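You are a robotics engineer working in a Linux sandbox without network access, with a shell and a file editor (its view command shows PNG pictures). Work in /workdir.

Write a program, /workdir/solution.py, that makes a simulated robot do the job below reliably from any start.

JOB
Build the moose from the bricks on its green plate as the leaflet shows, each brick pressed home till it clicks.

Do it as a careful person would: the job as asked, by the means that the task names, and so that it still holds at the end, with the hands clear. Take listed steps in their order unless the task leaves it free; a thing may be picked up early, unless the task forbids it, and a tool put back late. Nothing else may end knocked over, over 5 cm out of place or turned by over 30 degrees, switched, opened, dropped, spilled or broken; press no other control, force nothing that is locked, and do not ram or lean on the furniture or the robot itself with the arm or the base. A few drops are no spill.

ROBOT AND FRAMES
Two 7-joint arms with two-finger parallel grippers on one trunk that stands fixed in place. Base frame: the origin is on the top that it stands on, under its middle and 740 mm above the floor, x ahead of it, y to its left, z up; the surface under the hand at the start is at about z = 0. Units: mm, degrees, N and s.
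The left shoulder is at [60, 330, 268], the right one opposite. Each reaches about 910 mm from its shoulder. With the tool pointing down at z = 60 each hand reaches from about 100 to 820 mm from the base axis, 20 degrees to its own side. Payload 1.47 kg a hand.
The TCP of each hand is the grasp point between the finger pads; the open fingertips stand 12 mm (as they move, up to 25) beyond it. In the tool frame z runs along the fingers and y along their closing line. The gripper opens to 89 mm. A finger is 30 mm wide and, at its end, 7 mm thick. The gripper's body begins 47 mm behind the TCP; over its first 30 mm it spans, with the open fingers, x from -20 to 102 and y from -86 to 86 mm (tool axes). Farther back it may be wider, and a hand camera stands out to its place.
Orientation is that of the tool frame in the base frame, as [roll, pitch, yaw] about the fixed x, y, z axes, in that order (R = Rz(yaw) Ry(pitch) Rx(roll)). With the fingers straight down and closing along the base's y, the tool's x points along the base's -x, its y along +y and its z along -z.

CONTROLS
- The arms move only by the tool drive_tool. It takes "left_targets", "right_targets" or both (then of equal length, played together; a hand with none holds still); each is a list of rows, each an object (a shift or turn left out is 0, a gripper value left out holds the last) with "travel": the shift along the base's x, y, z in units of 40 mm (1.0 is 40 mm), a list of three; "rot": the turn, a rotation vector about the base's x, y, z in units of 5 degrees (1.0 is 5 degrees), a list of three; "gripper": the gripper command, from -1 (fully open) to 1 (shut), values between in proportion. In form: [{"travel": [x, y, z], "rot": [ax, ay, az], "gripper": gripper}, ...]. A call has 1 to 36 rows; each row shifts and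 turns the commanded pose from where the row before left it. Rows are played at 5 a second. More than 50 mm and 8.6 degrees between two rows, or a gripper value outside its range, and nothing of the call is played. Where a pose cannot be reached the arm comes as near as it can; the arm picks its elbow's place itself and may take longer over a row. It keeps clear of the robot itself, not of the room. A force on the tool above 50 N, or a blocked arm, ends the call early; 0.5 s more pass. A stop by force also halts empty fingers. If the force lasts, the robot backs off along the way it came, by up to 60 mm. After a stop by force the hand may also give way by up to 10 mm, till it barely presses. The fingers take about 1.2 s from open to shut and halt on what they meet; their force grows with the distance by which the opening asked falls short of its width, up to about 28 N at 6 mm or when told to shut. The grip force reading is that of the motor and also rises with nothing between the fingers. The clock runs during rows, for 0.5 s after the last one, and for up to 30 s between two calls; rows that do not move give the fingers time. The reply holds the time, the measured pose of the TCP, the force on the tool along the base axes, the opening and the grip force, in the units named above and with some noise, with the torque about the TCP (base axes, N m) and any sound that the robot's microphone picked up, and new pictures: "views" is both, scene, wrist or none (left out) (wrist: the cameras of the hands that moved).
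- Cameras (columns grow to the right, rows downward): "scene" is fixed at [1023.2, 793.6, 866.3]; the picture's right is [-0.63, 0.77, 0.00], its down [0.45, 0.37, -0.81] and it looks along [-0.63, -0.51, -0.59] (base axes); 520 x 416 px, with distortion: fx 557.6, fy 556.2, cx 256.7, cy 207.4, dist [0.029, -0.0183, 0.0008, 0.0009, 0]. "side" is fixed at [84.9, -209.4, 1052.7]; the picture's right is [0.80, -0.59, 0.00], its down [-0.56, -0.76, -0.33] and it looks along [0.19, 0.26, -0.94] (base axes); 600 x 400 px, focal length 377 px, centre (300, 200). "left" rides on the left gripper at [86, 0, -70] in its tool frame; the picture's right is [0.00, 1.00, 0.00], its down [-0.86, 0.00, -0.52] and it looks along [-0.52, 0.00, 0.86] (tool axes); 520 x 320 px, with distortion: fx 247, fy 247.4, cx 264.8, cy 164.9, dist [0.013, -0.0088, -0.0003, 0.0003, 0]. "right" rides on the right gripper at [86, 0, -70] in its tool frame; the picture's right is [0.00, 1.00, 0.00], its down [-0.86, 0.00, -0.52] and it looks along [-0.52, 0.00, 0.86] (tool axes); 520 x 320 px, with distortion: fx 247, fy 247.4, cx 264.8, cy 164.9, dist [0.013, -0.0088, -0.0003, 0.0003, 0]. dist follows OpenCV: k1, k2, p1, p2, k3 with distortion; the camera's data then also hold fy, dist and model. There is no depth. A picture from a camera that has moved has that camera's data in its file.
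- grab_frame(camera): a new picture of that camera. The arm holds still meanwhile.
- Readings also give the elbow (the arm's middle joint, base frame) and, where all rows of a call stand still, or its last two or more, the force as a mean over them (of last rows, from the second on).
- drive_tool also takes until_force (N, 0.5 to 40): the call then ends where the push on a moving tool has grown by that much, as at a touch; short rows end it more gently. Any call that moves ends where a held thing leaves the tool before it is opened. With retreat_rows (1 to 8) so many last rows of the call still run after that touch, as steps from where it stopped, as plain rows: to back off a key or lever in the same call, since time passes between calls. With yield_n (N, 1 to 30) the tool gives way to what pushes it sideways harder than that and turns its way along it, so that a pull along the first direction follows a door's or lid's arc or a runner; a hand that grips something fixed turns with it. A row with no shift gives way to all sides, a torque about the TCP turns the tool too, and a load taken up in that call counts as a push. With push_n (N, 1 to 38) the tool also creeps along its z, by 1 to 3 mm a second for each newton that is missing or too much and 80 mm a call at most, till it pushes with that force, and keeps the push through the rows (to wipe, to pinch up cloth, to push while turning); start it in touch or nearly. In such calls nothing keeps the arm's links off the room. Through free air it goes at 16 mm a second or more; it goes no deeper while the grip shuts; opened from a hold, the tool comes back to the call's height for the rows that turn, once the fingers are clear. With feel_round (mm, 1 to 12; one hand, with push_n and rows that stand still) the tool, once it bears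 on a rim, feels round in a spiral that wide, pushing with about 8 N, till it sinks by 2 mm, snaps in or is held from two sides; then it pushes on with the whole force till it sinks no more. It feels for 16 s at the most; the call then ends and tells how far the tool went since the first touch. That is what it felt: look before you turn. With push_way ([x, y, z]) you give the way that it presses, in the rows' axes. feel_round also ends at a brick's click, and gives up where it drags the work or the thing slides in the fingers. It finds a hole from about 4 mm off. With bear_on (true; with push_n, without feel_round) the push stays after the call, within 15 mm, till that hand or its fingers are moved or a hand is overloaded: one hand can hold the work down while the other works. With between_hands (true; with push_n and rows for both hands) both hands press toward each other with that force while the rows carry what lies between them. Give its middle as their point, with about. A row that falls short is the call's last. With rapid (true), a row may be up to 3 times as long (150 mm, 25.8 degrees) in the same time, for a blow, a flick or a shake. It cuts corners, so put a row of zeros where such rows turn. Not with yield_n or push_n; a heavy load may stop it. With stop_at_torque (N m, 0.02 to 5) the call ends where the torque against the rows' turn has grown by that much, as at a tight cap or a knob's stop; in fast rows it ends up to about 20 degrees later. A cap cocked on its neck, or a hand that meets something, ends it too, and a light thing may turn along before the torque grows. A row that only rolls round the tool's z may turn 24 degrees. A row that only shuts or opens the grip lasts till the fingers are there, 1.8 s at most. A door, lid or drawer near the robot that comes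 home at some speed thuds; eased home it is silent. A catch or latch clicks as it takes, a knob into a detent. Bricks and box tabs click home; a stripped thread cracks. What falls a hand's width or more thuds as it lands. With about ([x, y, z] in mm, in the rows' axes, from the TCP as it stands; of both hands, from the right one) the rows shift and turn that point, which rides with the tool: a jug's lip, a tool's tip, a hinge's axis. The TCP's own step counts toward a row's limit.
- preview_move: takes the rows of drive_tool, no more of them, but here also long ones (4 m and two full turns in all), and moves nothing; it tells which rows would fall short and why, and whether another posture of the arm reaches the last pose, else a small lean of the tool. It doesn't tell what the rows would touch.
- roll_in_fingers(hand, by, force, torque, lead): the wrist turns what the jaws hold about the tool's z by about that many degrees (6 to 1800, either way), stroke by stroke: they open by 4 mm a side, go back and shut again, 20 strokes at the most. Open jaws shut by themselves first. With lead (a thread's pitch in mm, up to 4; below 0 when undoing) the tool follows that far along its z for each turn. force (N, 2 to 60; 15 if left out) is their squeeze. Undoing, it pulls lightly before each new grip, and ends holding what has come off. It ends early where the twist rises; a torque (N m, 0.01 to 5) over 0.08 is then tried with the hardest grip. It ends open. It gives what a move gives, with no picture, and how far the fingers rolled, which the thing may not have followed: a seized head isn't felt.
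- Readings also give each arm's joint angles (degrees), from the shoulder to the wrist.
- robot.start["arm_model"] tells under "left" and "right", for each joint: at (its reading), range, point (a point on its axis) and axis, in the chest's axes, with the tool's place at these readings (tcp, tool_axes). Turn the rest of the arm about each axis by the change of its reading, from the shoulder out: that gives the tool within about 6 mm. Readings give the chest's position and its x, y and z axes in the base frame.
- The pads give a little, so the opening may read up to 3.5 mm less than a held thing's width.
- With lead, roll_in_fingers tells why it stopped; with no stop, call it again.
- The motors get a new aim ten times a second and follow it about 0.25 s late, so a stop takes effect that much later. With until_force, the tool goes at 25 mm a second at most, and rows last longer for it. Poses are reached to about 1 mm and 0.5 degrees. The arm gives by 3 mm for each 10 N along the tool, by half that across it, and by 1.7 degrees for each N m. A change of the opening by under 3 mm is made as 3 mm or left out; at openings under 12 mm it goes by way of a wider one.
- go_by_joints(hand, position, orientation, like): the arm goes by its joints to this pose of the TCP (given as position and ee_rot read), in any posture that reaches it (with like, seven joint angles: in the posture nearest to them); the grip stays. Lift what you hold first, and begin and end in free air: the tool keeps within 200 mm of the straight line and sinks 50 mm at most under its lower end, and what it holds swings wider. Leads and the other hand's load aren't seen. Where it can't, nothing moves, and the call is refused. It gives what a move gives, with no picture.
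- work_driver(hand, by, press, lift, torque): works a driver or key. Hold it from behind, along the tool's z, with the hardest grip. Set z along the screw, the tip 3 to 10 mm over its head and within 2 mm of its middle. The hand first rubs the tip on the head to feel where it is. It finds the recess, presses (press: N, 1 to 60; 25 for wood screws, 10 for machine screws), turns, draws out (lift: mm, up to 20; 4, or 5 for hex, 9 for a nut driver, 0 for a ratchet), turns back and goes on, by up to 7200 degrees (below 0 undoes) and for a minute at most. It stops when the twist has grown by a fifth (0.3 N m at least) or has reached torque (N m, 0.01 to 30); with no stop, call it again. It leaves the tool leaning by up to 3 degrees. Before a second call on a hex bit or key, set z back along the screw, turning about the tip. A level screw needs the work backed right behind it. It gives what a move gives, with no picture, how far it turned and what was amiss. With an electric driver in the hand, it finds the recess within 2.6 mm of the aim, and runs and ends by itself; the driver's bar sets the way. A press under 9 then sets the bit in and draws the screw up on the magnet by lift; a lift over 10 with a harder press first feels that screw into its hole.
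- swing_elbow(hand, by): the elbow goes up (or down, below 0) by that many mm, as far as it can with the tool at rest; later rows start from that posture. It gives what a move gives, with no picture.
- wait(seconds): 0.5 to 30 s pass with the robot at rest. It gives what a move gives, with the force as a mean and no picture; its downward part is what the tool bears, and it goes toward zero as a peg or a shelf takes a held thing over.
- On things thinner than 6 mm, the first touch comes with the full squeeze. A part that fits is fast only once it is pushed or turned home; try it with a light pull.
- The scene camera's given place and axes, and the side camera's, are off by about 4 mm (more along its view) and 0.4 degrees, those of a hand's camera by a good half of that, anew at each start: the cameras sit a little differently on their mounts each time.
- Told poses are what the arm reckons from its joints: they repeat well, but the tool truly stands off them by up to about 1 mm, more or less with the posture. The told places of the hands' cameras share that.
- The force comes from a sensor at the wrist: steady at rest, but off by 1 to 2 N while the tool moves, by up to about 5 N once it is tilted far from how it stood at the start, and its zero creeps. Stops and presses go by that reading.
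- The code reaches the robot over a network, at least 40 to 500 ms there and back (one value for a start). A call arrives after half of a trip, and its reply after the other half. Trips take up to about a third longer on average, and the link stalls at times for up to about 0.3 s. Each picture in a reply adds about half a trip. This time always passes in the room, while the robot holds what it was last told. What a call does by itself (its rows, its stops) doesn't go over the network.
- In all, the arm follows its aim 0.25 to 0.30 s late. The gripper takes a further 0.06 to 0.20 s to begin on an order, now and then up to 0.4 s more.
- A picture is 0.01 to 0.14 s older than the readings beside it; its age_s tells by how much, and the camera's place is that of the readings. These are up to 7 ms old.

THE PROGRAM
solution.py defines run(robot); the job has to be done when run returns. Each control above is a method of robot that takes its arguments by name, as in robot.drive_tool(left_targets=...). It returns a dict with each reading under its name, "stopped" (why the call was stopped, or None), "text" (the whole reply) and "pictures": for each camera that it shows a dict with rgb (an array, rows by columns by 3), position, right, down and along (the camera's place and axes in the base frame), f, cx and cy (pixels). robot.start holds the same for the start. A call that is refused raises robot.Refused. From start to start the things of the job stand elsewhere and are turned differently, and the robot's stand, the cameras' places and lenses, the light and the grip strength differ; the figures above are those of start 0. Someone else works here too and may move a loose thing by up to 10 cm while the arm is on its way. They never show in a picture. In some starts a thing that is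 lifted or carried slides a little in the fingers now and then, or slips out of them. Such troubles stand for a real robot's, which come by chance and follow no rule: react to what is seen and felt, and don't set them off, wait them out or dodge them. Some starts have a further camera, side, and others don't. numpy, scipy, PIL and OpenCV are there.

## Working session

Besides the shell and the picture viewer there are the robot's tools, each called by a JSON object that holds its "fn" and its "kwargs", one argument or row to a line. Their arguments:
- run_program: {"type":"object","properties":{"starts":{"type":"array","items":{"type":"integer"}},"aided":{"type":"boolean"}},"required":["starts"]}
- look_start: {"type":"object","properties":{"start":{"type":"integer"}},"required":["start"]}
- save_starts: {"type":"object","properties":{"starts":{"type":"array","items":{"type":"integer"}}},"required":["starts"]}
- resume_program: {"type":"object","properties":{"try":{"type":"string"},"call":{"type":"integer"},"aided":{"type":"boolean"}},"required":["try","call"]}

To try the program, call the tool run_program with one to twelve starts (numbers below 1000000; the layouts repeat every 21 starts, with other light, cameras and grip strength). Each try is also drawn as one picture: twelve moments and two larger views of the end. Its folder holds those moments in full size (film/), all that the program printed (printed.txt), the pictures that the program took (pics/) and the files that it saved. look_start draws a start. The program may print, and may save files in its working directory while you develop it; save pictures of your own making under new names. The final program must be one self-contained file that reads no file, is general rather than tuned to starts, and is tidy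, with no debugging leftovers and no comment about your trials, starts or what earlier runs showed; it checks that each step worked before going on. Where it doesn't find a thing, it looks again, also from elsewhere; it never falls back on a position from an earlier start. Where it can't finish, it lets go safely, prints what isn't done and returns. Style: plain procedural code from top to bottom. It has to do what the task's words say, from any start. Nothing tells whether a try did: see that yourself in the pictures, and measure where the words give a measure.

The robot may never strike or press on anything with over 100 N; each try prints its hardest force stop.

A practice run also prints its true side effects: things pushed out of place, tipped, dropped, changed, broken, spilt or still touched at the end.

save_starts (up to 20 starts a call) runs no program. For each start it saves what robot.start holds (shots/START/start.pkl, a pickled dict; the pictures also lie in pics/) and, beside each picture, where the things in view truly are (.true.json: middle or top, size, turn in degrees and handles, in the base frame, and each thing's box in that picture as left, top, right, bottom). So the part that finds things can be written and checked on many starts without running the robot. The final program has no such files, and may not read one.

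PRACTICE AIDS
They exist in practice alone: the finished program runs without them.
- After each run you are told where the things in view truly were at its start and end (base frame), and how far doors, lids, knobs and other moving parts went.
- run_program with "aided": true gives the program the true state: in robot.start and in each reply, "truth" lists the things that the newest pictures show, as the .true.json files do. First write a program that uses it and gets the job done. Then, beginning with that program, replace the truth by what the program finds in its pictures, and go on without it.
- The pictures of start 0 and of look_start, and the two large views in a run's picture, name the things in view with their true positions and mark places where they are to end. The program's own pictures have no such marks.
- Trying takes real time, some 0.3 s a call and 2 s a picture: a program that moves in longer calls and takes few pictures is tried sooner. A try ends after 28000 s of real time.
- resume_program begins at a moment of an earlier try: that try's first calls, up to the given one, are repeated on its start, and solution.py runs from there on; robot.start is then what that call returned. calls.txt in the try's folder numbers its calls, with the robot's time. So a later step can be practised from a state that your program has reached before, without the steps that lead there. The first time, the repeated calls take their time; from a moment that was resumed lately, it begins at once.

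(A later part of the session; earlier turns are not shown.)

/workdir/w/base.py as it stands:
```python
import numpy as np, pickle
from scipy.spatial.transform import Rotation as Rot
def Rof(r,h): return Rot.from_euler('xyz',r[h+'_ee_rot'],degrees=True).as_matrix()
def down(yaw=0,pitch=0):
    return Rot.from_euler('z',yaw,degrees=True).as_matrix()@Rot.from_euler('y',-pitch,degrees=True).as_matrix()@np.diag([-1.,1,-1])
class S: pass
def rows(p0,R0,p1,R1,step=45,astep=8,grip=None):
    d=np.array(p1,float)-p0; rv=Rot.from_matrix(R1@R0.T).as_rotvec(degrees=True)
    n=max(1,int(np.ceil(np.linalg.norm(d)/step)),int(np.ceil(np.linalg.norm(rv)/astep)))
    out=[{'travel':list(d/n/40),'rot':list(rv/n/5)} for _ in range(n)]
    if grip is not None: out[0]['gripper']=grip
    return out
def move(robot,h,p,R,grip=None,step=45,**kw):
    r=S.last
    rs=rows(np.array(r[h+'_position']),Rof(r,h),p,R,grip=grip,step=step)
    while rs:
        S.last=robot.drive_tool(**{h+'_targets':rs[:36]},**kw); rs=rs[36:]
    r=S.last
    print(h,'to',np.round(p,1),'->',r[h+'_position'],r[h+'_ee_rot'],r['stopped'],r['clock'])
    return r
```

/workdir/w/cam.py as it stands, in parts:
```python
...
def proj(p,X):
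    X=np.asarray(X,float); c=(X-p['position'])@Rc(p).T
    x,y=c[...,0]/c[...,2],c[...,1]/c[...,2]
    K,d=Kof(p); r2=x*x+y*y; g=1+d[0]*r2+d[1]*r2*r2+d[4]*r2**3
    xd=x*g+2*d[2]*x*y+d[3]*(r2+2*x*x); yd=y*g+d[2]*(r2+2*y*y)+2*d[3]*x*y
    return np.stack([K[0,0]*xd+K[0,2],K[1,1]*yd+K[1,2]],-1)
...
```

{"fn": "run_program", "kwargs": {
  "starts": [0]
}}

```text
start 0: the program ran to its end; ended at 25 s after 14 calls; force stops 0; side effects: none; picture: runs/004_start0/film.png
truly, at the start (base frame, mm): green base plate middle [164.0, -139.0, 12.0], turned 114.0 degrees; grey two-by-two brick middle [115.0, 194.0, 12.0], turned -123.0 degrees; grey two-by-two brick middle [182.0, -285.0, 16.0], turned 92.0 degrees; white two-by-two brick middle [454.0, -123.0, 21.0], turned -107.0 degrees; brown two-by-two brick middle [392.0, 45.0, 21.0], turned -43.0 degrees; brown two-by-two brick middle [284.0, -112.0, 21.0], turned 165.0 degrees; white two-by-two brick middle [386.0, 280.0, 21.0], turned -167.0 degrees; brown two-by-six brick middle [277.0, 375.0, 21.0], turned 78.0 degrees; yellow two-by-two brick middle [292.0, 483.0, 18.0], turned 90.0 degrees; brown two-by-three brick middle [255.0, 147.0, 21.0], turned -25.0 degrees; brown two-by-four brick middle [244.0, 44.0, 21.0], turned 6.0 degrees; brown two-by-two sloped brick middle [378.0, 333.0, 21.0], turned -118.0 degrees; brown two-by-four brick middle [430.0, -225.0, 21.0], turned -75.0 degrees; brown two-by-two brick middle [93.0, 89.0, 12.0], turned -154.0 degrees; black two-by-three sloped brick middle [376.0, -303.0, 21.0], turned -34.0 degrees; beige two-by-six building plate middle [277.0, -341.0, 14.0], turned -25.0 degrees
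truly, at the end (base frame, mm): green base plate middle [164.0, -139.0, 12.0], turned 114.0 degrees; grey two-by-two brick middle [115.0, 194.0, 12.0], turned -123.0 degrees; grey two-by-two brick middle [182.0, -285.0, 16.0], turned 92.0 degrees; white two-by-two brick middle [454.0, -123.0, 21.0], turned -107.0 degrees; brown two-by-two brick middle [392.0, 45.0, 21.0], turned -43.0 degrees; brown two-by-two brick middle [284.0, -112.0, 21.0], turned 165.0 degrees; white two-by-two brick middle [386.0, 280.0, 21.0], turned -167.0 degrees; brown two-by-six brick middle [277.0, 375.0, 21.0], turned 78.0 degrees; yellow two-by-two brick middle [292.0, 483.0, 18.0], turned 90.0 degrees; brown two-by-three brick middle [255.0, 147.0, 21.0], turned -25.0 degrees; brown two-by-four brick middle [244.0, 44.0, 21.0], turned 6.0 degrees; brown two-by-two sloped brick middle [378.0, 333.0, 21.0], turned -118.0 degrees; brown two-by-four brick middle [430.0, -225.0, 21.0], turned -75.0 degrees; brown two-by-two brick middle [93.0, 89.0, 12.0], turned -154.0 degrees; black two-by-three sloped brick middle [376.0, -303.0, 21.0], turned -34.0 degrees; beige two-by-six building plate middle [277.0, -341.0, 14.0], turned -25.0 degrees
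right to [ 350 -450  300] -> [350.4, -450.4, 299.5] [179.9, -0.1, 180.0] None 2.6
left to [613.1 248.6 301.1] -> [614.0, 249.1, 301.4] [-179.8, 37.3, -178.4] None 5.2
left to [668.6 250.2 267.1] -> [668.2, 250.5, 266.7] [179.8, 37.7, -178.6] None 6.5
left to [671.3 150.2 267.1] -> [671.4, 150.5, 267.2] [179.9, 37.8, -178.2] None 8.0
left to [674.1  50.2 267.1] -> [674.4, 49.9, 267.1] [-179.6, 37.3, -178.2] None 10.3
left to [676.9 -49.7 267.1] -> [676.7, -49.6, 267.0] [179.6, 37.3, -178.7] None 12.0
left to [632.3 -51.  188.9] -> [632.6, -51.4, 189.4] [-179.8, 37.6, -178.4] None 14.1
left to [629.5  48.9 188.9] -> [628.8, 48.4, 188.3] [-179.8, 37.6, -178.4] None 15.7
left to [626.7 148.9 188.9] -> [627.1, 148.4, 189.4] [179.6, 37.4, -178.6] None 17.3
left to [624.  248.8 188.9] -> [623.2, 248.8, 189.1] [180.0, 37.7, -178.4] None 18.8
left to [581.8 247.6 115.1] -> [582.5, 249.1, 115.2] [-179.7, 37.3, -178.0] None 20.1
left to [584.6 147.6 115.1] -> [584.8, 147.3, 115.3] [180.0, 37.6, -178.3] None 21.6
left to [587.4  47.7 115.1] -> [587.1, 47.6, 114.8] [180.0, 37.6, -178.3] None 23.1
left to [590.1 -52.3 115.1] -> [590.2, -53.2, 115.0] [-179.9, 37.5, -178.4] None 24.8
```

```bash
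cd /workdir; cat > w/leaf.py <<'E'
import pickle,sys,numpy as np,cv2
sys.path.insert(0,'w'); from cam import *
P=pickle.load(open('runs/004_start0/leaf.pkl','rb'))[1:]
o=np.array([557.8,306.9,1]); ex=np.array([569.5,-115,1])-o; ex/=np.linalg.norm(ex); up=np.array([707.8,311.3,263.8])-o; up/=np.linalg.norm(up)
pan={}
k=0
for j,s in enumerate([225,135,50]):
    for i in [0,1,2,3][::(1,-1)[j%2]]:
        u=60+100*i
        U,V=np.meshgrid(np.arange(-55,55,1/8)+u,s+np.arange(50,-50,-1/8))
        q=proj(P[k],o+U[...,None]*ex+V[...,None]*up).astype(np.float32)
        im=cv2.remap(P[k]['rgb'][...,::-1].copy(),q[...,0],q[...,1],cv2.INTER_LANCZOS4)
        im=im.astype(float)/np.percentile(im.reshape(-1,3),80,axis=0)
        pan[j*4+i]=(np.clip(im,0,1)**0.6*255).astype(np.uint8); k+=1
for j in range(3):
    cv2.imwrite(f'w/leaf{j}.png',np.vstack([np.hstack([pan[j*4],pan[j*4+1]]),np.hstack([pan[j*4+2],pan[j*4+3]])]))
pickle.dump(pan,open('w/pan.pkl','wb'))
E
python3 w/leaf.py
```

```text
(no output)
```

View /workdir/w/leaf0.png

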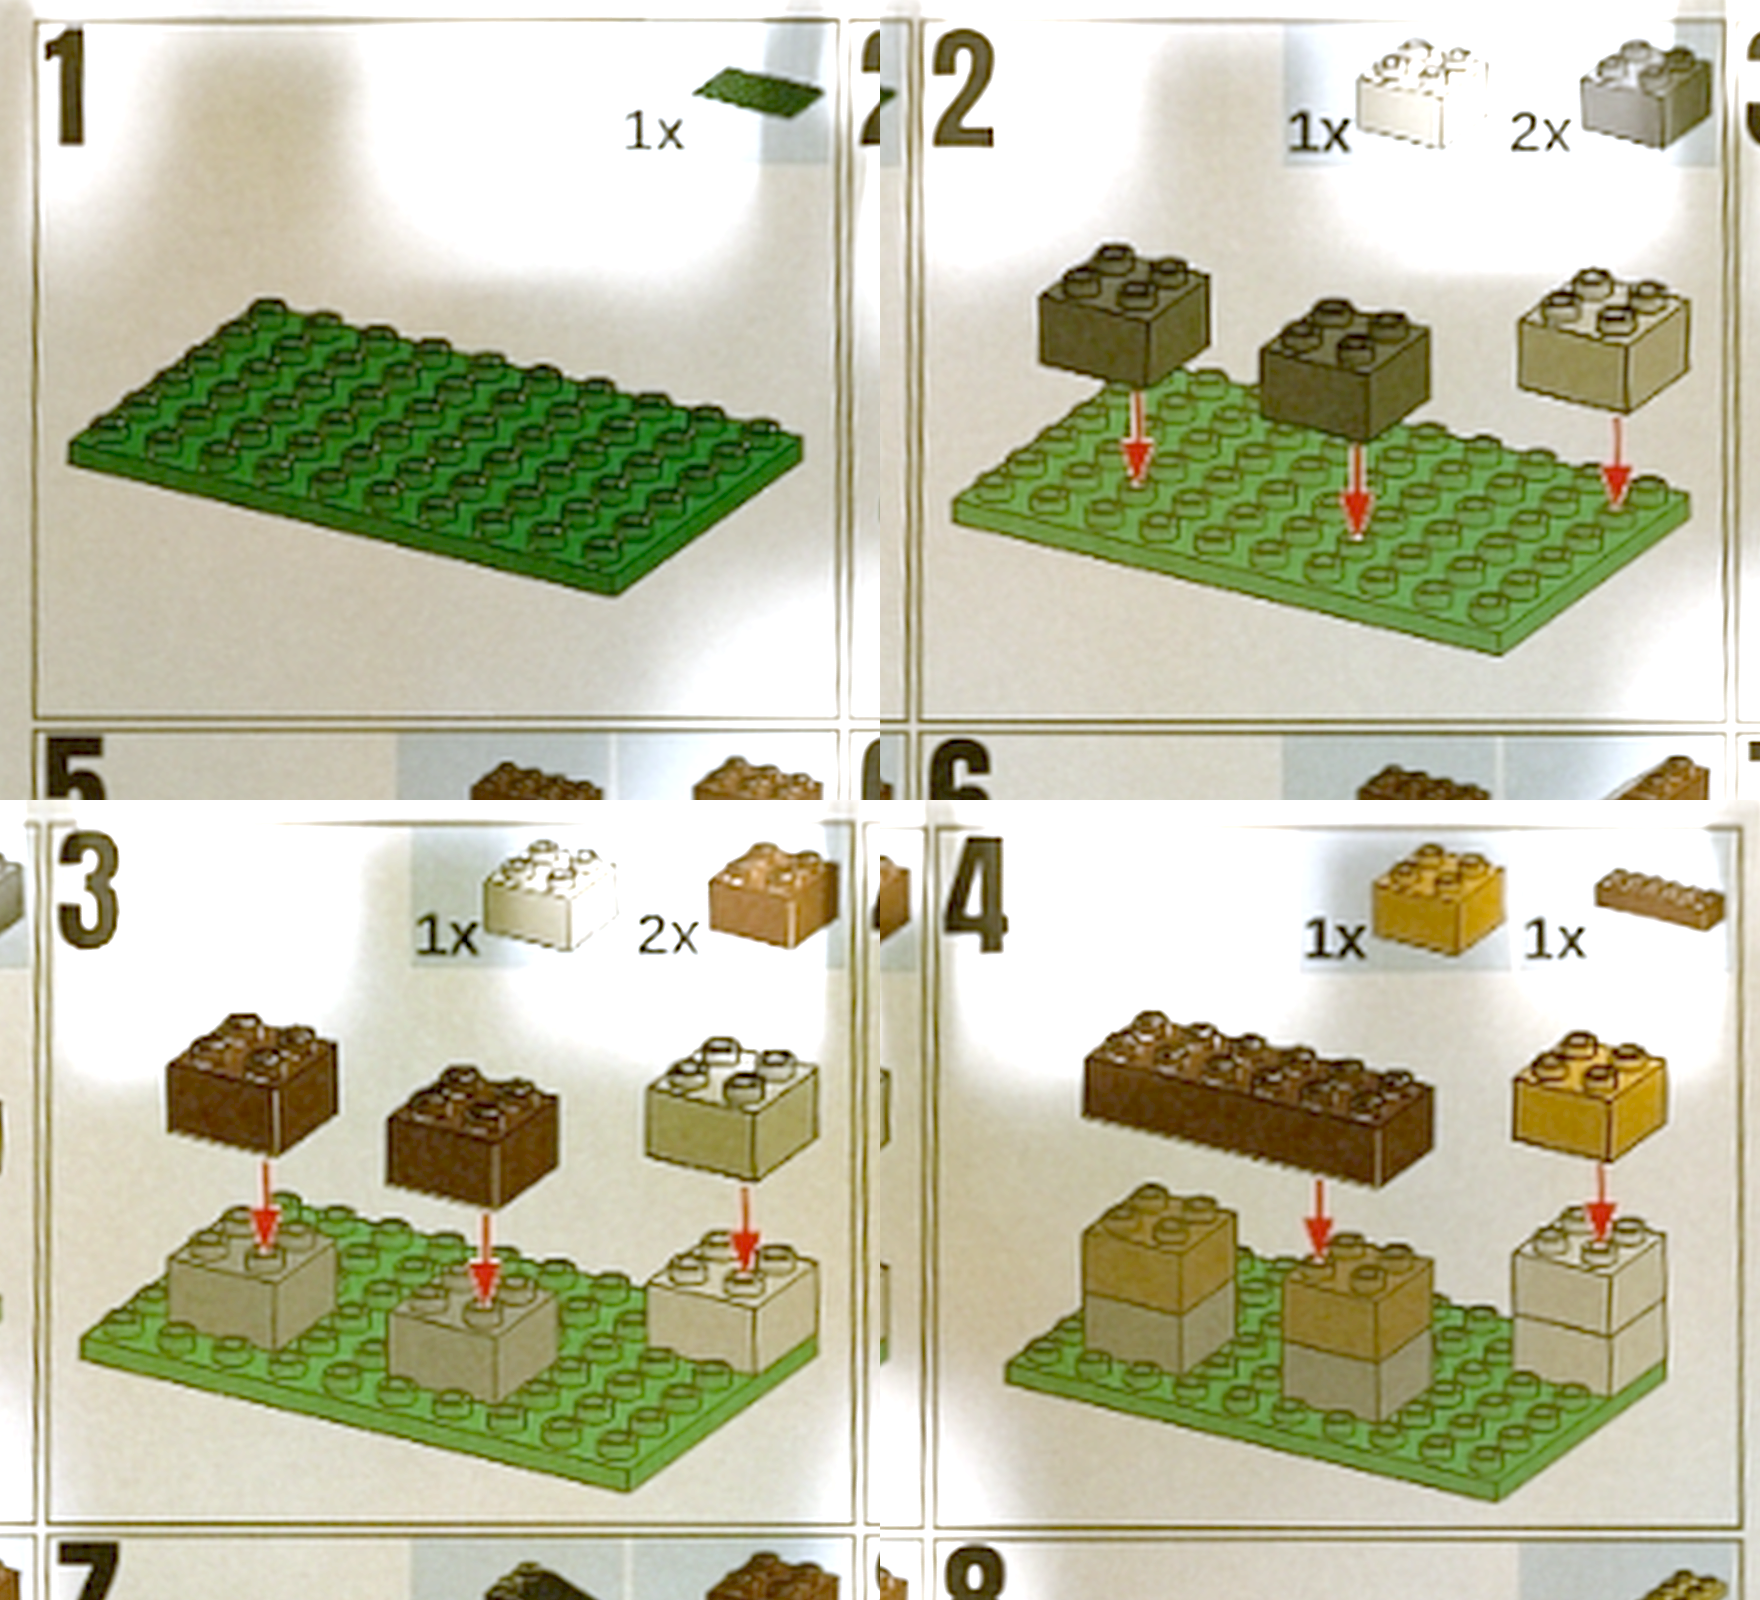

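View /workdir/w/leaf1.png

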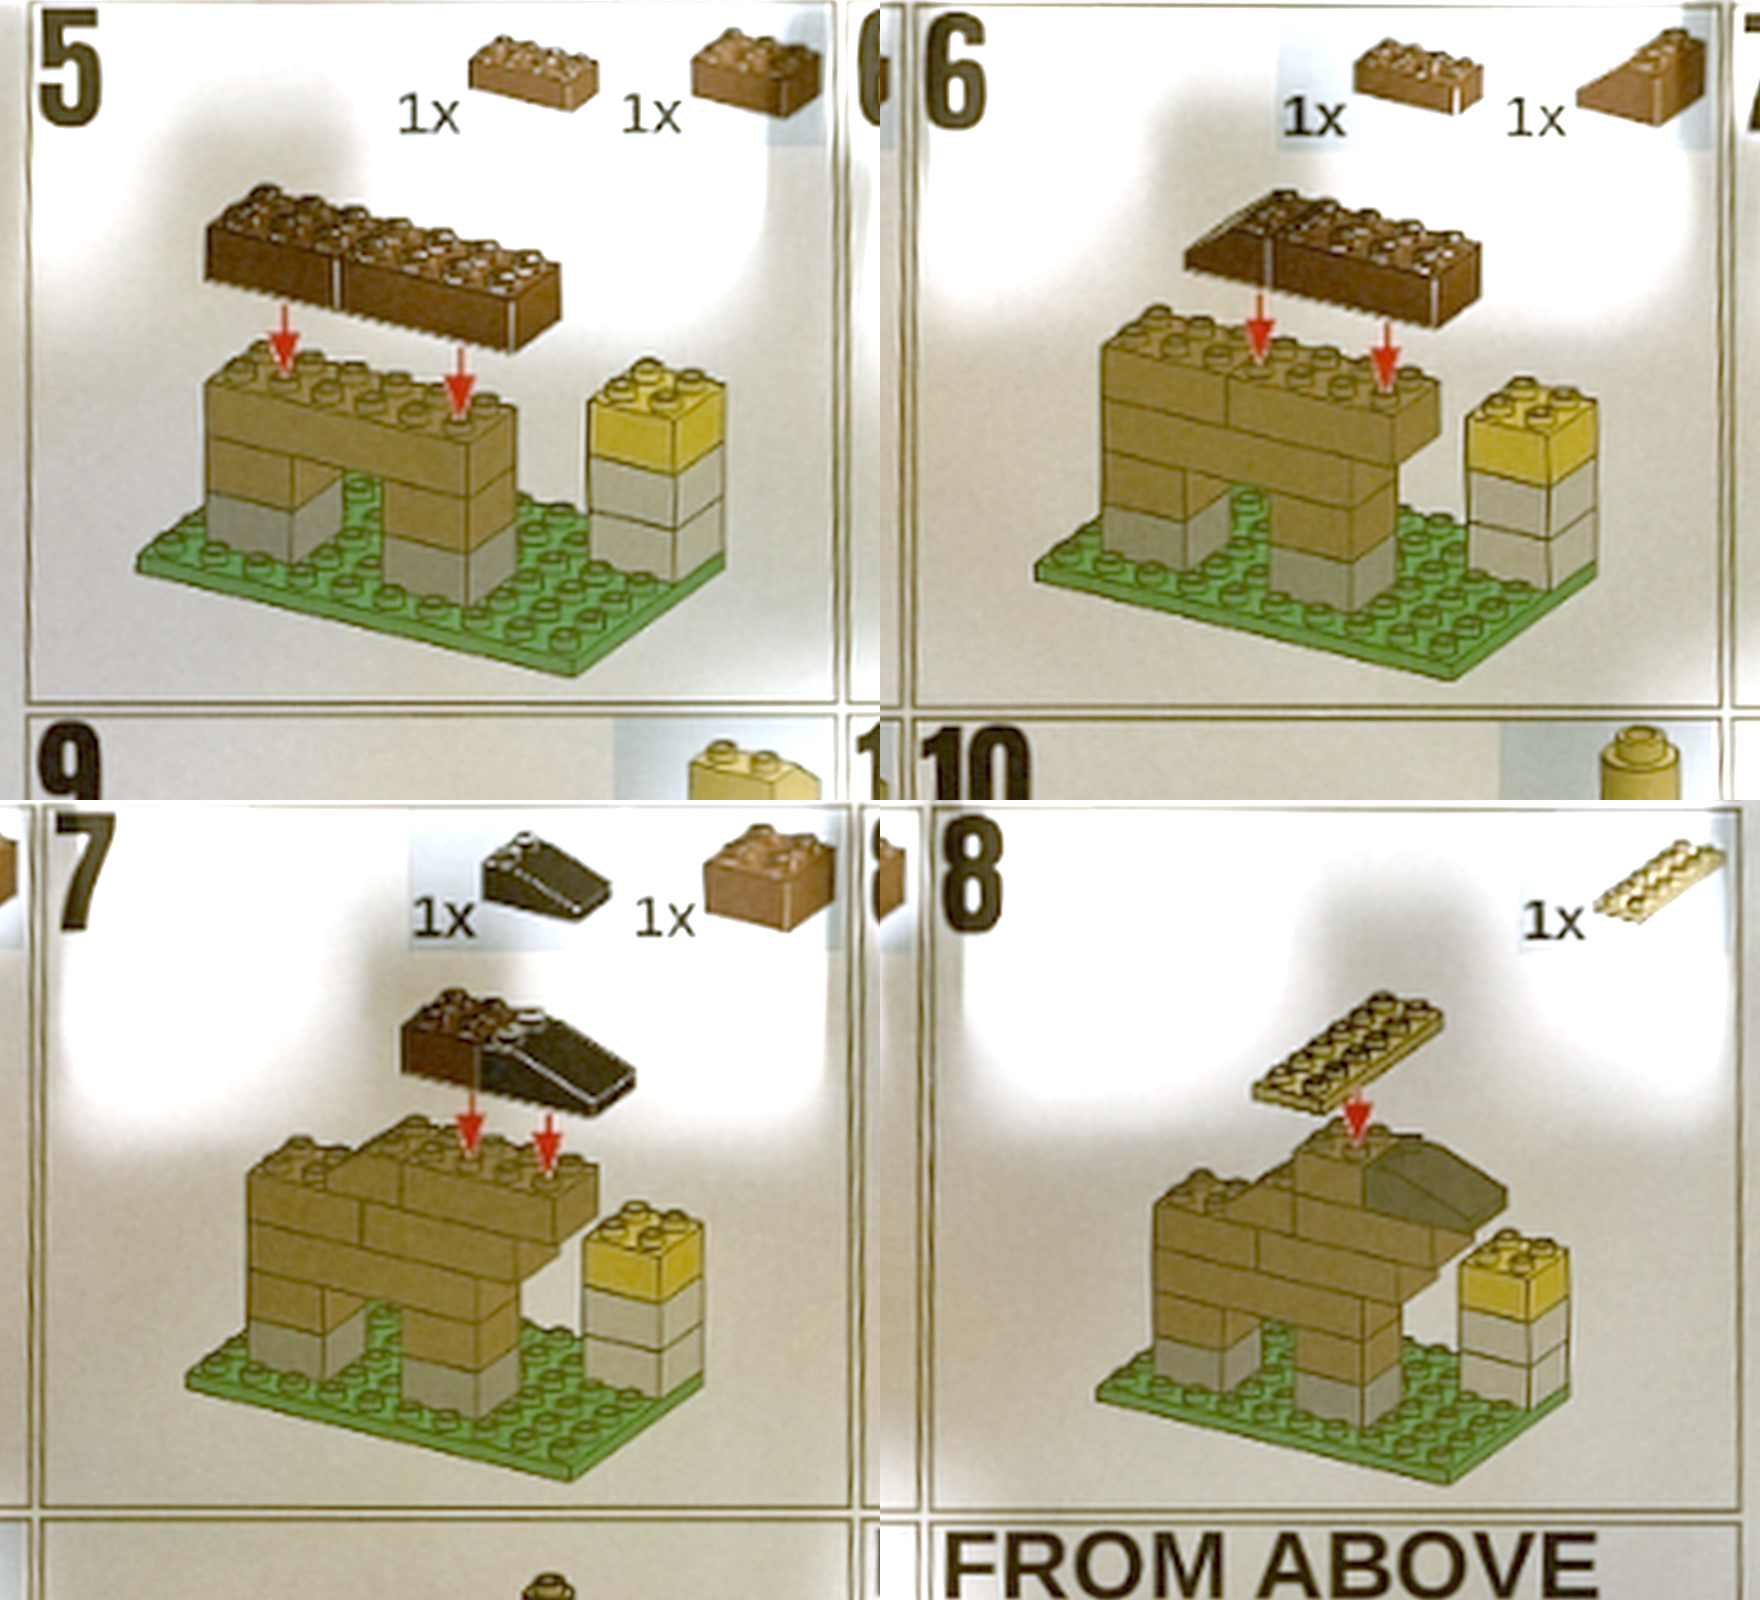

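View /workdir/w/leaf2.png

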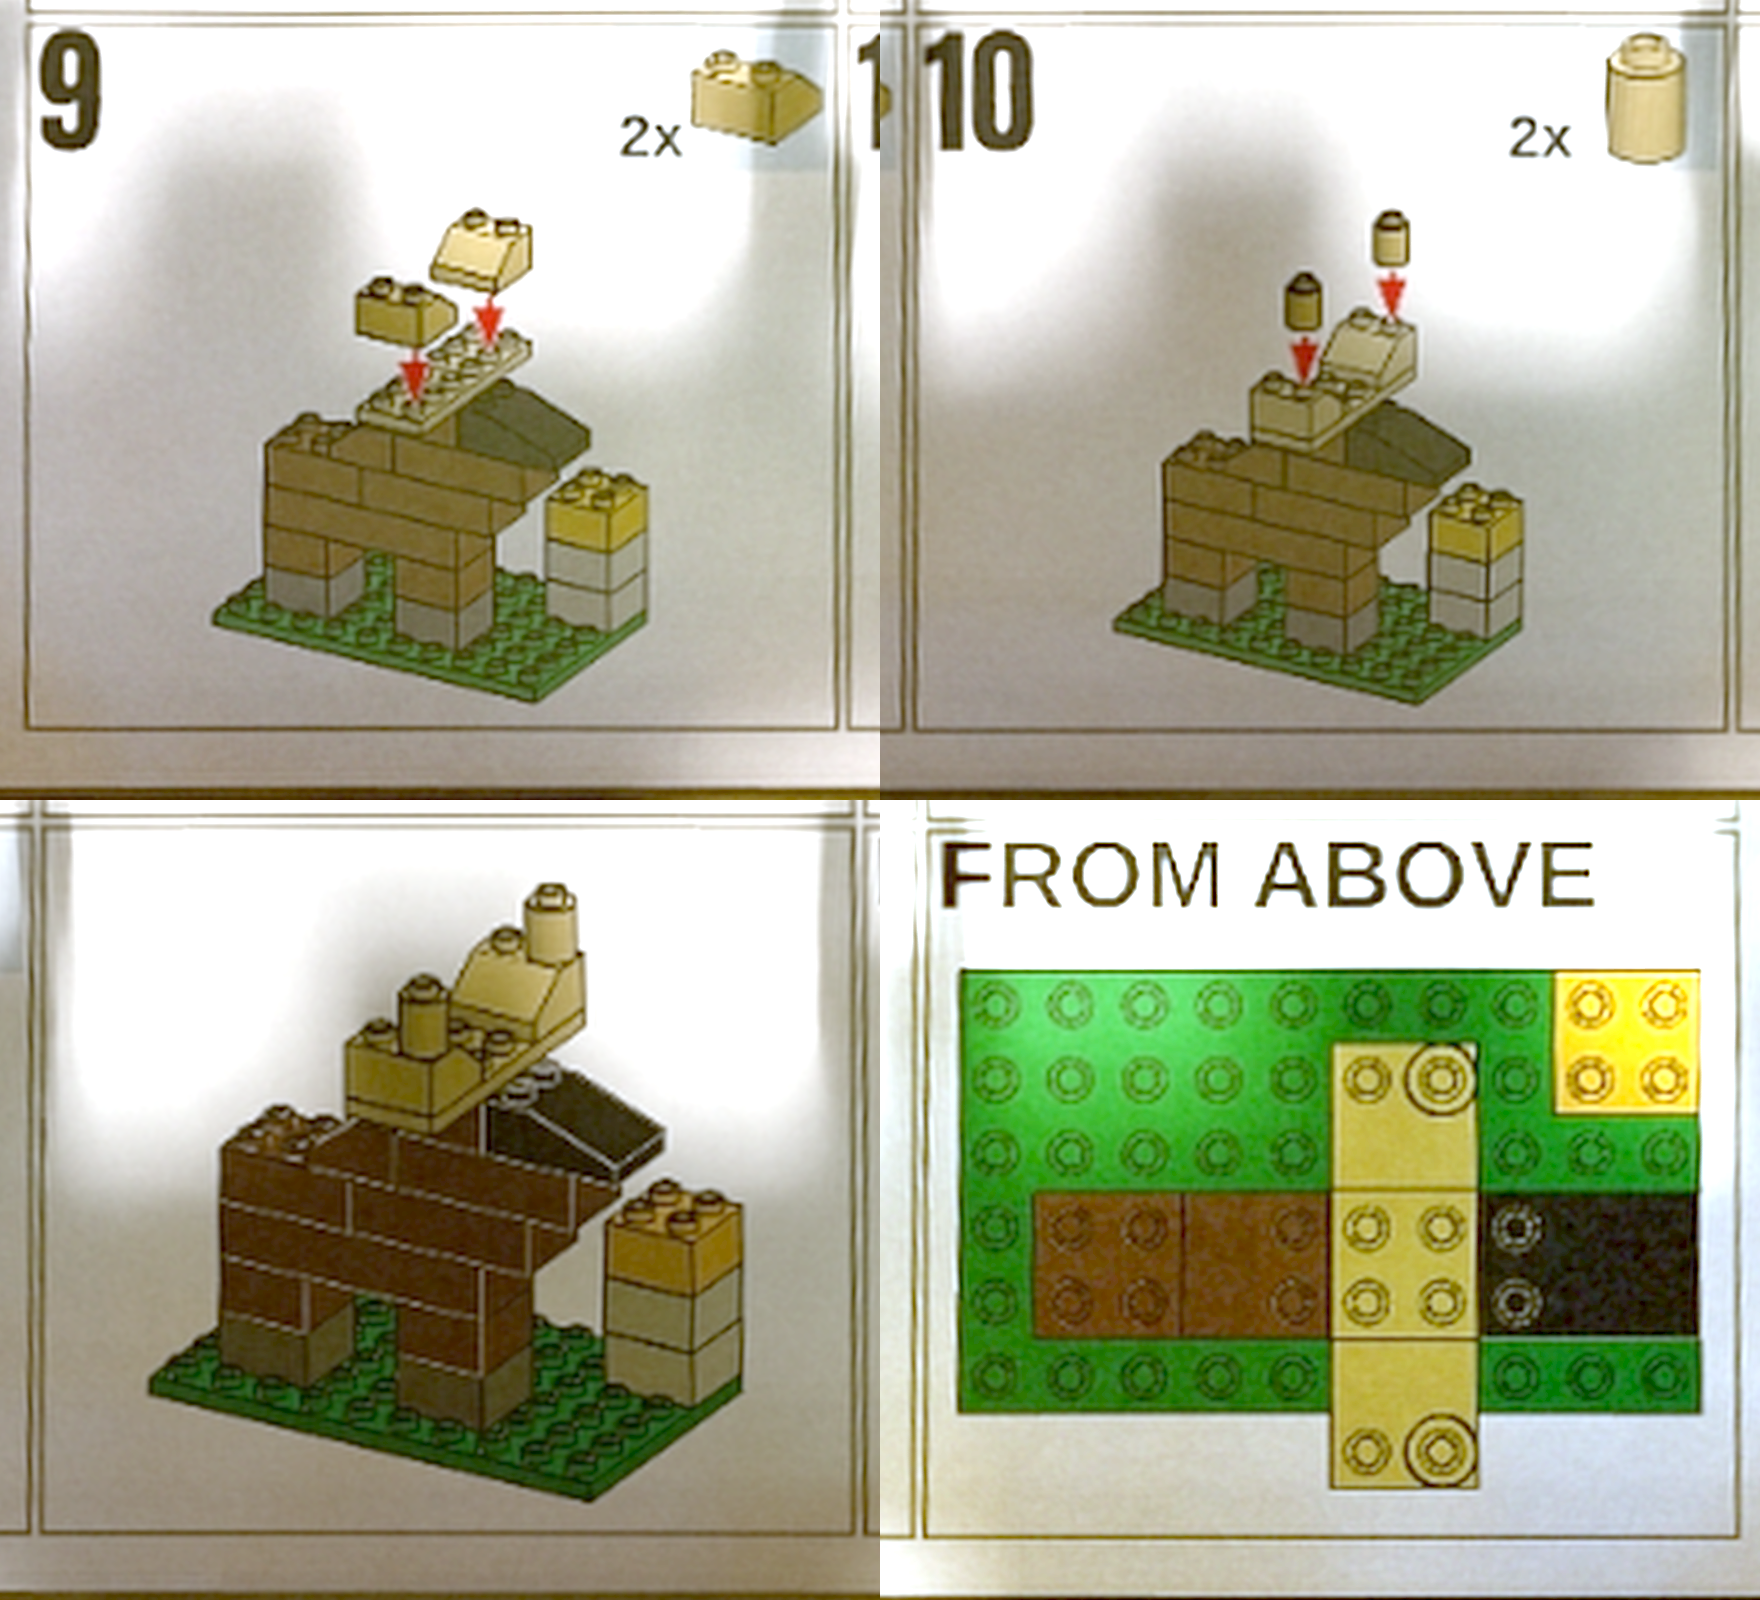

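```bash
cd /workdir; cat >> w/base.py <<'E'
def g_of(w): return 1-2*w/88.7
def show(r,h,tag=''):
    extra=[l for l in r['text'].split('\n') if not any(l.startswith(k) for k in ('left_','right_','chest','clock','truth','left joints','right joints'))]
    print(tag,r['clock'],r[h+'_position'],r[h+'_ee_rot'],'F',r[h+'_contact_force'],'T',r[h+'_torque'],'w',r[h+'_grip_width'],r[h+'_gripper_force'],'|',r['stopped'],'|',[e[:300] for e in extra])
def drive(robot,h,rs,tag='',**kw):
    S.last=robot.drive_tool(**{h+'_targets':rs},**kw); show(S.last,h,tag); return S.last
def dz(d,n=1): return [{'travel':[0,0,d/40/n]} for _ in range(n)]
def truth(name,near):
    c=[t for t in S.truth if t['name']==name]
    return min(c,key=lambda t:np.hypot(t['centre'][0]-near[0],t['centre'][1]-near[1]))
E
cat w/base.py > solution.py; cat >> solution.py <<'E'
def run(robot):
    S.last=robot.start; S.truth=robot.start['truth']
    if isinstance(S.truth,dict): S.truth=S.truth['things']
    pics=[]
    h='left'
    move(robot,'right',[350,-400,300],down())
    move(robot,h,[440,150,60],down())
    for w in [88.7,70,50,40,32,24,16,0]:
        drive(robot,h,[{'gripper':g_of(w)}],'grip')
        r=drive(robot,h,dz(-40,20),'touch',until_force=3)
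        S.last=robot.wait(seconds=0.5); show(S.last,h,'wait')
        r=move(robot,h,[440,150,55],down(),views='wrist'); pics.append(r['pictures'][h])
    print([k for k in r])
    move(robot,h,[256,-126,120],down(-10),grip=g_of(50))
    r=move(robot,h,[256,-126,70],down(-10),views='wrist'); pics.append(r['pictures'][h])
    r=move(robot,h,[256,-126,39],down(-10),views='wrist'); pics.append(r['pictures'][h])
    drive(robot,h,[{'gripper':1}],'shut')
    drive(robot,h,[{}]*3,'shut')
    r=move(robot,h,[256,-126,100],down(-10),views='wrist'); pics.append(r['pictures'][h])
    show(r,h)
    r=move(robot,h,[302,25,100],down(3),views='wrist'); pics.append(r['pictures'][h])
    r=move(robot,h,[302,25,62],down(3),views='wrist'); pics.append(r['pictures'][h])
    r=drive(robot,h,dz(-20,20),'touch',until_force=3,views='wrist'); pics.append(r['pictures'][h])
    for f in [5,10,15,20,25,30,38]:
        r=drive(robot,h,[{}]*10,'push %d'%f,push_n=f)
    print(r['text'][:3000])
    drive(robot,h,[{'gripper':g_of(50)}],'open')
    r=move(robot,h,[302,25,100],down(3),views='both'); pics.append(r['pictures'][h])
    pickle.dump(pics,open('p.pkl','wb'))
E
```

```text
(no output)
```

{"fn": "run_program", "kwargs": {
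  "starts": [2],
  "aided": true
}}

```text
start 2: the program ran to its end; ended at 108 s after 52 calls; force stops 0; side effects: none; picture: runs/005_start2/film.png
truly, at the start (base frame, mm): green base plate middle [302.0, 25.0, 14.0], turned 93.0 degrees; grey two-by-two brick middle [78.0, 169.0, 12.0], turned 41.0 degrees; grey two-by-two brick middle [256.0, -126.0, 21.0], turned -10.0 degrees; white two-by-two brick middle [459.0, -75.0, 21.0], turned -116.0 degrees; brown two-by-two brick middle [400.0, -130.0, 21.0], turned 115.0 degrees; brown two-by-two brick middle [209.0, -236.0, 21.0], turned -130.0 degrees; white two-by-two brick middle [455.0, 324.0, 21.0], turned 4.0 degrees; brown two-by-six brick middle [328.0, 310.0, 21.0], turned 48.0 degrees; yellow two-by-two brick middle [207.0, 4.0, 21.0], turned -3.0 degrees; brown two-by-three brick middle [313.0, 425.0, 18.0], turned 72.0 degrees; brown two-by-four brick middle [160.0, -73.0, 12.0], turned -107.0 degrees; brown two-by-two sloped brick middle [403.0, 307.0, 21.0], turned 101.0 degrees; brown two-by-four brick middle [378.0, -251.0, 21.0], turned -69.0 degrees; brown two-by-two brick middle [233.0, 359.0, 21.0], turned 61.0 degrees; black two-by-three sloped brick middle [372.0, -423.0, 21.0], turned 169.0 degrees; beige two-by-six building plate middle [237.0, -350.0, 14.0], turned 102.0 degrees
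truly, at the end (base frame, mm): green base plate middle [306.0, 20.0, 14.0], turned 93.0 degrees; grey two-by-two brick middle [78.0, 169.0, 12.0], turned 41.0 degrees; grey two-by-two brick middle [306.0, 20.0, 27.0], turned 3.0 degrees; white two-by-two brick middle [459.0, -75.0, 21.0], turned -116.0 degrees; brown two-by-two brick middle [400.0, -130.0, 21.0], turned 115.0 degrees; brown two-by-two brick middle [209.0, -236.0, 21.0], turned -130.0 degrees; white two-by-two brick middle [455.0, 324.0, 21.0], turned 4.0 degrees; brown two-by-six brick middle [328.0, 310.0, 21.0], turned 48.0 degrees; yellow two-by-two brick middle [207.0, 4.0, 21.0], turned -3.0 degrees; brown two-by-three brick middle [313.0, 425.0, 18.0], turned 72.0 degrees; brown two-by-four brick middle [160.0, -73.0, 12.0], turned -107.0 degrees; brown two-by-two sloped brick middle [403.0, 307.0, 21.0], turned 101.0 degrees; brown two-by-four brick middle [378.0, -251.0, 21.0], turned -68.0 degrees; brown two-by-two brick middle [233.0, 359.0, 21.0], turned 61.0 degrees; black two-by-three sloped brick middle [372.0, -423.0, 21.0], turned 169.0 degrees; beige two-by-six building plate middle [237.0, -350.0, 14.0], turned 102.0 degrees
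.0 | None | []
left to [302  25 100] -> [302.3, 24.6, 100.6] [-179.9, 0.3, -177.0] None 78.6
left to [302  25  62] -> [301.6, 24.1, 62.0] [-179.9, -0.2, -177.1] None 80.0
touch 84.0 [301.8, 24.1, 49.3] [180.0, -0.2, -177.1] F [0.0, 0.1, 0.1] T [0.01, 0.02, 0.01] w 31.6 27.8 | stopped in row 15 (left hand): the force on the tool changed by as much as was asked; the commanded pose now lies on the row's line, as far along as the tool got | ["stopped in row 15 (left hand): the force on the tool changed by as much as was asked; the commanded pose now lies on the row's line, as far along as the tool got"]
push 5 87.1 [302.2, 23.7, 48.3] [-179.8, -0.1, -177.1] F [0.3, -0.3, 4.0] T [0.03, 0.02, -0.03] w 31.6 28.4 | None | []
push 10 90.0 [302.1, 23.7, 45.2] [-179.9, -0.1, -177.1] F [-1.4, 2.1, 10.5] T [0.2, 0.13, 0.08] w 31.6 27.3 | None | ['heard: click']
push 15 92.9 [303.1, 22.5, 44.4] [-179.8, 0.0, -177.1] F [-0.2, -0.2, 8.4] T [0.23, 0.0, -0.02] w 31.6 28.1 | None | []
push 20 95.8 [303.4, 21.8, 44.2] [-179.9, 0.0, -177.1] F [-3.1, 3.6, 19.9] T [0.26, 0.2, -0.04] w 31.6 27.8 | None | []
push 25 98.7 [303.7, 21.5, 44.2] [-179.9, 0.1, -177.1] F [-3.5, 3.8, 25.2] T [0.52, 0.0, 0.11] w 31.6 27.7 | None | []
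push 30 101.6 [303.8, 21.4, 44.2] [-179.9, 0.1, -177.0] F [-4.5, 6.2, 30.5] T [0.16, 0.46, -0.07] w 31.6 27.6 | None | []
push 38 104.5 [305.4, 19.8, 44.1] [-179.9, 0.1, -177.0] F [-5.6, 7.4, 38.4] T [0.46, 0.39, -0.01] w 31.6 27.9 | None | []
clock: 104.5
left_position: [305.4, 19.8, 44.1]
left_ee_rot: [-179.9, 0.1, -177.0]
left_contact_force: [-5.6, 7.4, 38.4]
left_mean force: [-5.77, 7.28, 37.58]
left_torque: [0.46, 0.39, -0.01]
left_grip_width: 31.6
left_gripper_force: 27.9
left_joint angles: [43.4, 6.6, 8.0, 144.6, -2.0, 28.8, -123.9]
left_elbow: [117.0, 266.0, 552.9]
right_position: [349.5, -399.9, 300.3]
right_ee_rot: [-179.9, 0.1, -180.0]
right_contact_force: [-0.2, 0.4, 0.2]
right_mean force: [-0.17, 0.28, 0.25]
right_torque: [-0.07, -0.01, 0.0]
right_grip_width: 88.8
right_gripper_force: 0.1
right_joint angles: [60.6, -62.5, -44.1, 133.4, -38.8, 98.4, -150.2]
right_elbow: [-26.9, -559.0, 437.0]
left joints allow a turn about the tool's z of: [60.0, -310.0]
chest position: [0.1, -0.1, 267.9]
chest axes: [[1.0, 0.0, 0.0004], [0.0, 1.0, 0.0], [-0.0004, 0.0, 1.0]]
open 106.6 [305.5, 19.7, 44.1] [180.0, 0.1, -177.0] F [0.2, -0.1, 0.0] T [0.02, 0.03, 0.01] w 50.4 0.0 | None | []
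left to [302  25 100] -> [297.7, 30.2, 82.4] [180.0, -0.4, -177.0] None 107.8
```

```bash
cd /workdir; cut -c1-190 runs/005_start2/printed.txt | head -48; cat > w/mont.py <<'E'
import pickle,cv2,numpy as np,sys
def mont(ims,nc=3,z=1):
    ims=[cv2.resize(i,None,fx=z,fy=z,interpolation=cv2.INTER_CUBIC) if z!=1 else i for i in ims]
    H=max(i.shape[0] for i in ims);W=max(i.shape[1] for i in ims)
    out=np.zeros((H*((len(ims)+nc-1)//nc),W*nc,3),np.uint8)
    for k,i in enumerate(ims): out[k//nc*H:k//nc*H+i.shape[0],k%nc*W:k%nc*W+i.shape[1]]=i
    return out
if __name__=='__main__':
    P=pickle.load(open(sys.argv[1],'rb'))
    idx=eval(sys.argv[2]) if len(sys.argv)>2 else range(len(P))
    nc=int(sys.argv[3]) if len(sys.argv)>3 else 3
    z=float(sys.argv[4]) if len(sys.argv)>4 else 1
    cv2.imwrite('/workdir/w/a.png',mont([P[i]['rgb'][...,::-1] for i in idx],nc,z))
E
python3 w/mont.py runs/005_start2/p.pkl "[0,2,4,6,7,8,9,10,11,12,13,14]"
```

```text
right to [ 350 -400  300] -> [349.6, -399.9, 300.2] [-180.0, 0.1, -180.0] None 1.5
left to [440 150  60] -> [440.8, 150.5, 60.6] [180.0, -0.1, 180.0] None 3.8
grip 4.9 [440.3, 150.8, 60.1] [180.0, 0.0, 180.0] F [-0.1, -0.2, 0.0] T [0.02, -0.02, 0.0] w 88.8 0.1 | None | []
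touch 10.1 [440.0, 150.2, 21.1] [180.0, 0.0, 180.0] F [0.2, -0.2, 0.5] T [0.04, -0.01, -0.01] w 88.8 0.4 | stopped in row 20 (left hand): the force on the tool changed by as much as was aske
wait 11.5 [439.9, 150.2, 21.1] [180.0, 0.0, 180.0] F [0.0, -0.1, 0.6] T [0.01, 0.0, -0.01] w 88.8 0.2 | None | []
left to [440 150  55] -> [439.6, 150.2, 54.7] [180.0, 0.1, 180.0] None 12.6
grip 14.3 [440.0, 150.2, 54.6] [180.0, 0.0, 180.0] F [0.0, -0.2, -0.1] T [0.03, 0.0, 0.0] w 70.0 0.0 | None | []
touch 18.4 [440.4, 150.1, 27.6] [180.0, 0.0, 180.0] F [0.1, -0.2, 0.5] T [0.03, -0.01, 0.0] w 70.0 0.1 | stopped in row 16 (left hand): the force on the tool changed by as much as was asked;
wait 19.8 [440.3, 150.1, 27.6] [180.0, 0.0, 180.0] F [0.1, -0.1, 0.4] T [0.02, 0.0, 0.01] w 70.0 0.0 | None | []
left to [440 150  55] -> [439.6, 150.5, 54.9] [180.0, 0.1, 180.0] None 20.9
grip 22.6 [439.9, 150.4, 54.7] [180.0, 0.0, 180.0] F [0.2, -0.3, -0.1] T [0.04, 0.02, 0.0] w 50.0 0.1 | None | []
touch 26.2 [440.2, 149.9, 31.8] [180.0, 0.0, 180.0] F [0.1, -0.4, 0.4] T [0.06, 0.0, 0.0] w 50.0 0.1 | stopped in row 14 (left hand): the force on the tool changed by as much as was asked; t
wait 27.6 [440.2, 149.9, 31.8] [180.0, 0.0, 180.0] F [0.0, -0.3, 0.3] T [0.04, 0.01, 0.01] w 50.0 0.0 | None | []
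left to [440 150  55] -> [439.5, 150.3, 55.1] [180.0, 0.1, 180.0] None 28.7
grip 30.2 [439.7, 150.2, 54.8] [180.0, 0.0, 180.0] F [0.1, -0.4, -0.2] T [0.05, 0.01, 0.0] w 40.0 0.0 | None | []
touch 33.7 [439.5, 150.4, 33.0] [180.0, 0.0, 180.0] F [0.1, -0.3, 0.4] T [0.04, 0.0, 0.0] w 40.0 0.1 | stopped in row 13 (left hand): the force on the tool changed by as much as was asked; t
wait 35.2 [439.5, 150.4, 33.0] [180.0, 0.0, 180.0] F [0.0, -0.1, 0.4] T [0.01, -0.01, 0.0] w 40.0 0.0 | None | []
left to [440 150  55] -> [440.3, 149.6, 54.9] [180.0, 0.0, 180.0] None 36.3
grip 38.0 [440.4, 149.5, 54.7] [180.0, 0.0, 180.0] F [0.1, -0.3, 0.1] T [0.03, 0.02, 0.0] w 32.0 0.0 | None | []
touch 41.5 [440.0, 149.8, 33.7] [180.0, 0.0, 180.0] F [0.2, -0.4, 0.4] T [0.05, 0.0, 0.0] w 32.0 0.0 | stopped in row 13 (left hand): the force on the tool changed by as much as was asked; t
wait 42.8 [439.9, 149.8, 33.7] [180.0, 0.0, 180.0] F [0.1, -0.2, 0.3] T [0.03, 0.03, 0.0] w 32.0 0.1 | None | []
left to [440 150  55] -> [440.0, 150.0, 55.1] [180.0, 0.1, 180.0] None 44.0
grip 45.5 [440.1, 149.9, 54.8] [180.0, 0.0, 180.0] F [0.2, -0.3, -0.1] T [0.03, 0.03, 0.0] w 24.0 0.1 | None | []
touch 48.9 [440.5, 150.0, 34.0] [180.0, 0.0, 180.0] F [0.3, -0.2, 0.3] T [0.03, 0.03, 0.01] w 24.0 0.1 | stopped in row 12 (left hand): the force on the tool changed by as much as was asked;
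wait 50.2 [440.5, 150.0, 34.0] [180.0, 0.0, 180.0] F [0.2, -0.2, 0.1] T [0.02, 0.03, 0.01] w 24.0 0.0 | None | []
left to [440 150  55] -> [439.5, 150.4, 55.5] [180.0, 0.1, 180.0] None 51.3
grip 53.0 [439.7, 150.2, 55.3] [180.0, 0.0, 180.0] F [0.0, 0.0, 0.0] T [0.0, -0.01, 0.0] w 16.0 0.0 | None | []
touch 56.5 [440.2, 149.8, 34.3] [180.0, 0.0, 180.0] F [0.2, -0.4, 0.2] T [0.04, 0.04, 0.0] w 16.0 0.0 | stopped in row 13 (left hand): the force on the tool changed by as much as was asked; 
wait 57.9 [440.1, 149.9, 34.3] [180.0, 0.0, 180.0] F [0.2, -0.3, 0.2] T [0.03, 0.04, 0.01] w 16.0 0.0 | None | []
left to [440 150  55] -> [439.9, 150.2, 54.3] [180.0, 0.0, 180.0] None 59.0
grip 60.7 [439.9, 150.1, 54.5] [180.0, 0.0, 180.0] F [0.2, -0.1, -0.1] T [0.01, 0.03, 0.0] w 0.0 22.7 | None | []
touch 64.1 [440.3, 149.9, 33.3] [180.0, 0.0, 180.0] F [0.4, -0.3, 0.5] T [0.03, 0.04, 0.0] w 0.0 22.8 | stopped in row 13 (left hand): the force on the tool changed by as much as was asked; 
wait 65.5 [440.2, 150.0, 33.3] [180.0, 0.0, 180.0] F [0.3, -0.2, 0.4] T [0.03, 0.05, 0.0] w 0.0 22.7 | None | []
left to [440 150  55] -> [439.8, 150.1, 55.2] [180.0, 0.1, 180.0] None 66.7
['stopped', 'text', 'clock', 'left_position', 'left_ee_rot', 'left_contact_force', 'left_torque', 'left_grip_width', 'left_gripper_force', 'left_joint angles', 'left_elbow', 'right_position'
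left to [ 256 -126  120] -> [255.3, -125.9, 120.0] [179.9, 0.0, 170.1] None 69.4
left to [ 256 -126   70] -> [256.8, -125.9, 69.7] [180.0, -0.1, 170.1] None 70.7
left to [ 256 -126   39] -> [255.1, -127.1, 39.1] [-179.9, 0.0, 170.1] None 71.9
shut 73.8 [254.9, -126.1, 38.8] [180.0, 0.0, 169.8] F [0.2, -0.3, 0.4] T [0.03, 0.04, 0.0] w 31.6 27.2 | None | []
shut 75.3 [254.9, -126.1, 38.8] [180.0, 0.0, 169.8] F [0.2, -0.2, 0.4] T [0.02, 0.04, 0.0] w 31.6 27.7 | None | []
left to [ 256 -126  100] -> [256.4, -125.2, 100.0] [180.0, -0.1, 169.8] None 76.7
 76.7 [256.4, -125.2, 100.0] [180.0, -0.1, 169.8] F [0.1, -0.1, -0.2] T [0.02, 0.03, 0.01] w 31.6 28.0 | None | []
left to [302  25 100] -> [302.3, 24.6, 100.6] [-179.9, 0.3, -177.0] None 78.6
left to [302  25  62] -> [301.6, 24.1, 62.0] [-179.9, -0.2, -177.1] None 80.0
touch 84.0 [301.8, 24.1, 49.3] [180.0, -0.2, -177.1] F [0.0, 0.1, 0.1] T [0.01, 0.02, 0.01] w 31.6 27.8 | stopped in row 15 (left hand): the force on the tool changed by as much as was asked
push 5 87.1 [302.2, 23.7, 48.3] [-179.8, -0.1, -177.1] F [0.3, -0.3, 4.0] T [0.03, 0.02, -0.03] w 31.6 28.4 | None | []
push 10 90.0 [302.1, 23.7, 45.2] [-179.9, -0.1, -177.1] F [-1.4, 2.1, 10.5] T [0.2, 0.13, 0.08] w 31.6 27.3 | None | ['heard: click']
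push 15 92.9 [303.1, 22.5, 44.4] [-179.8, 0.0, -177.1] F [-0.2, -0.2, 8.4] T [0.23, 0.0, -0.02] w 31.6 28.1 | None | []
```

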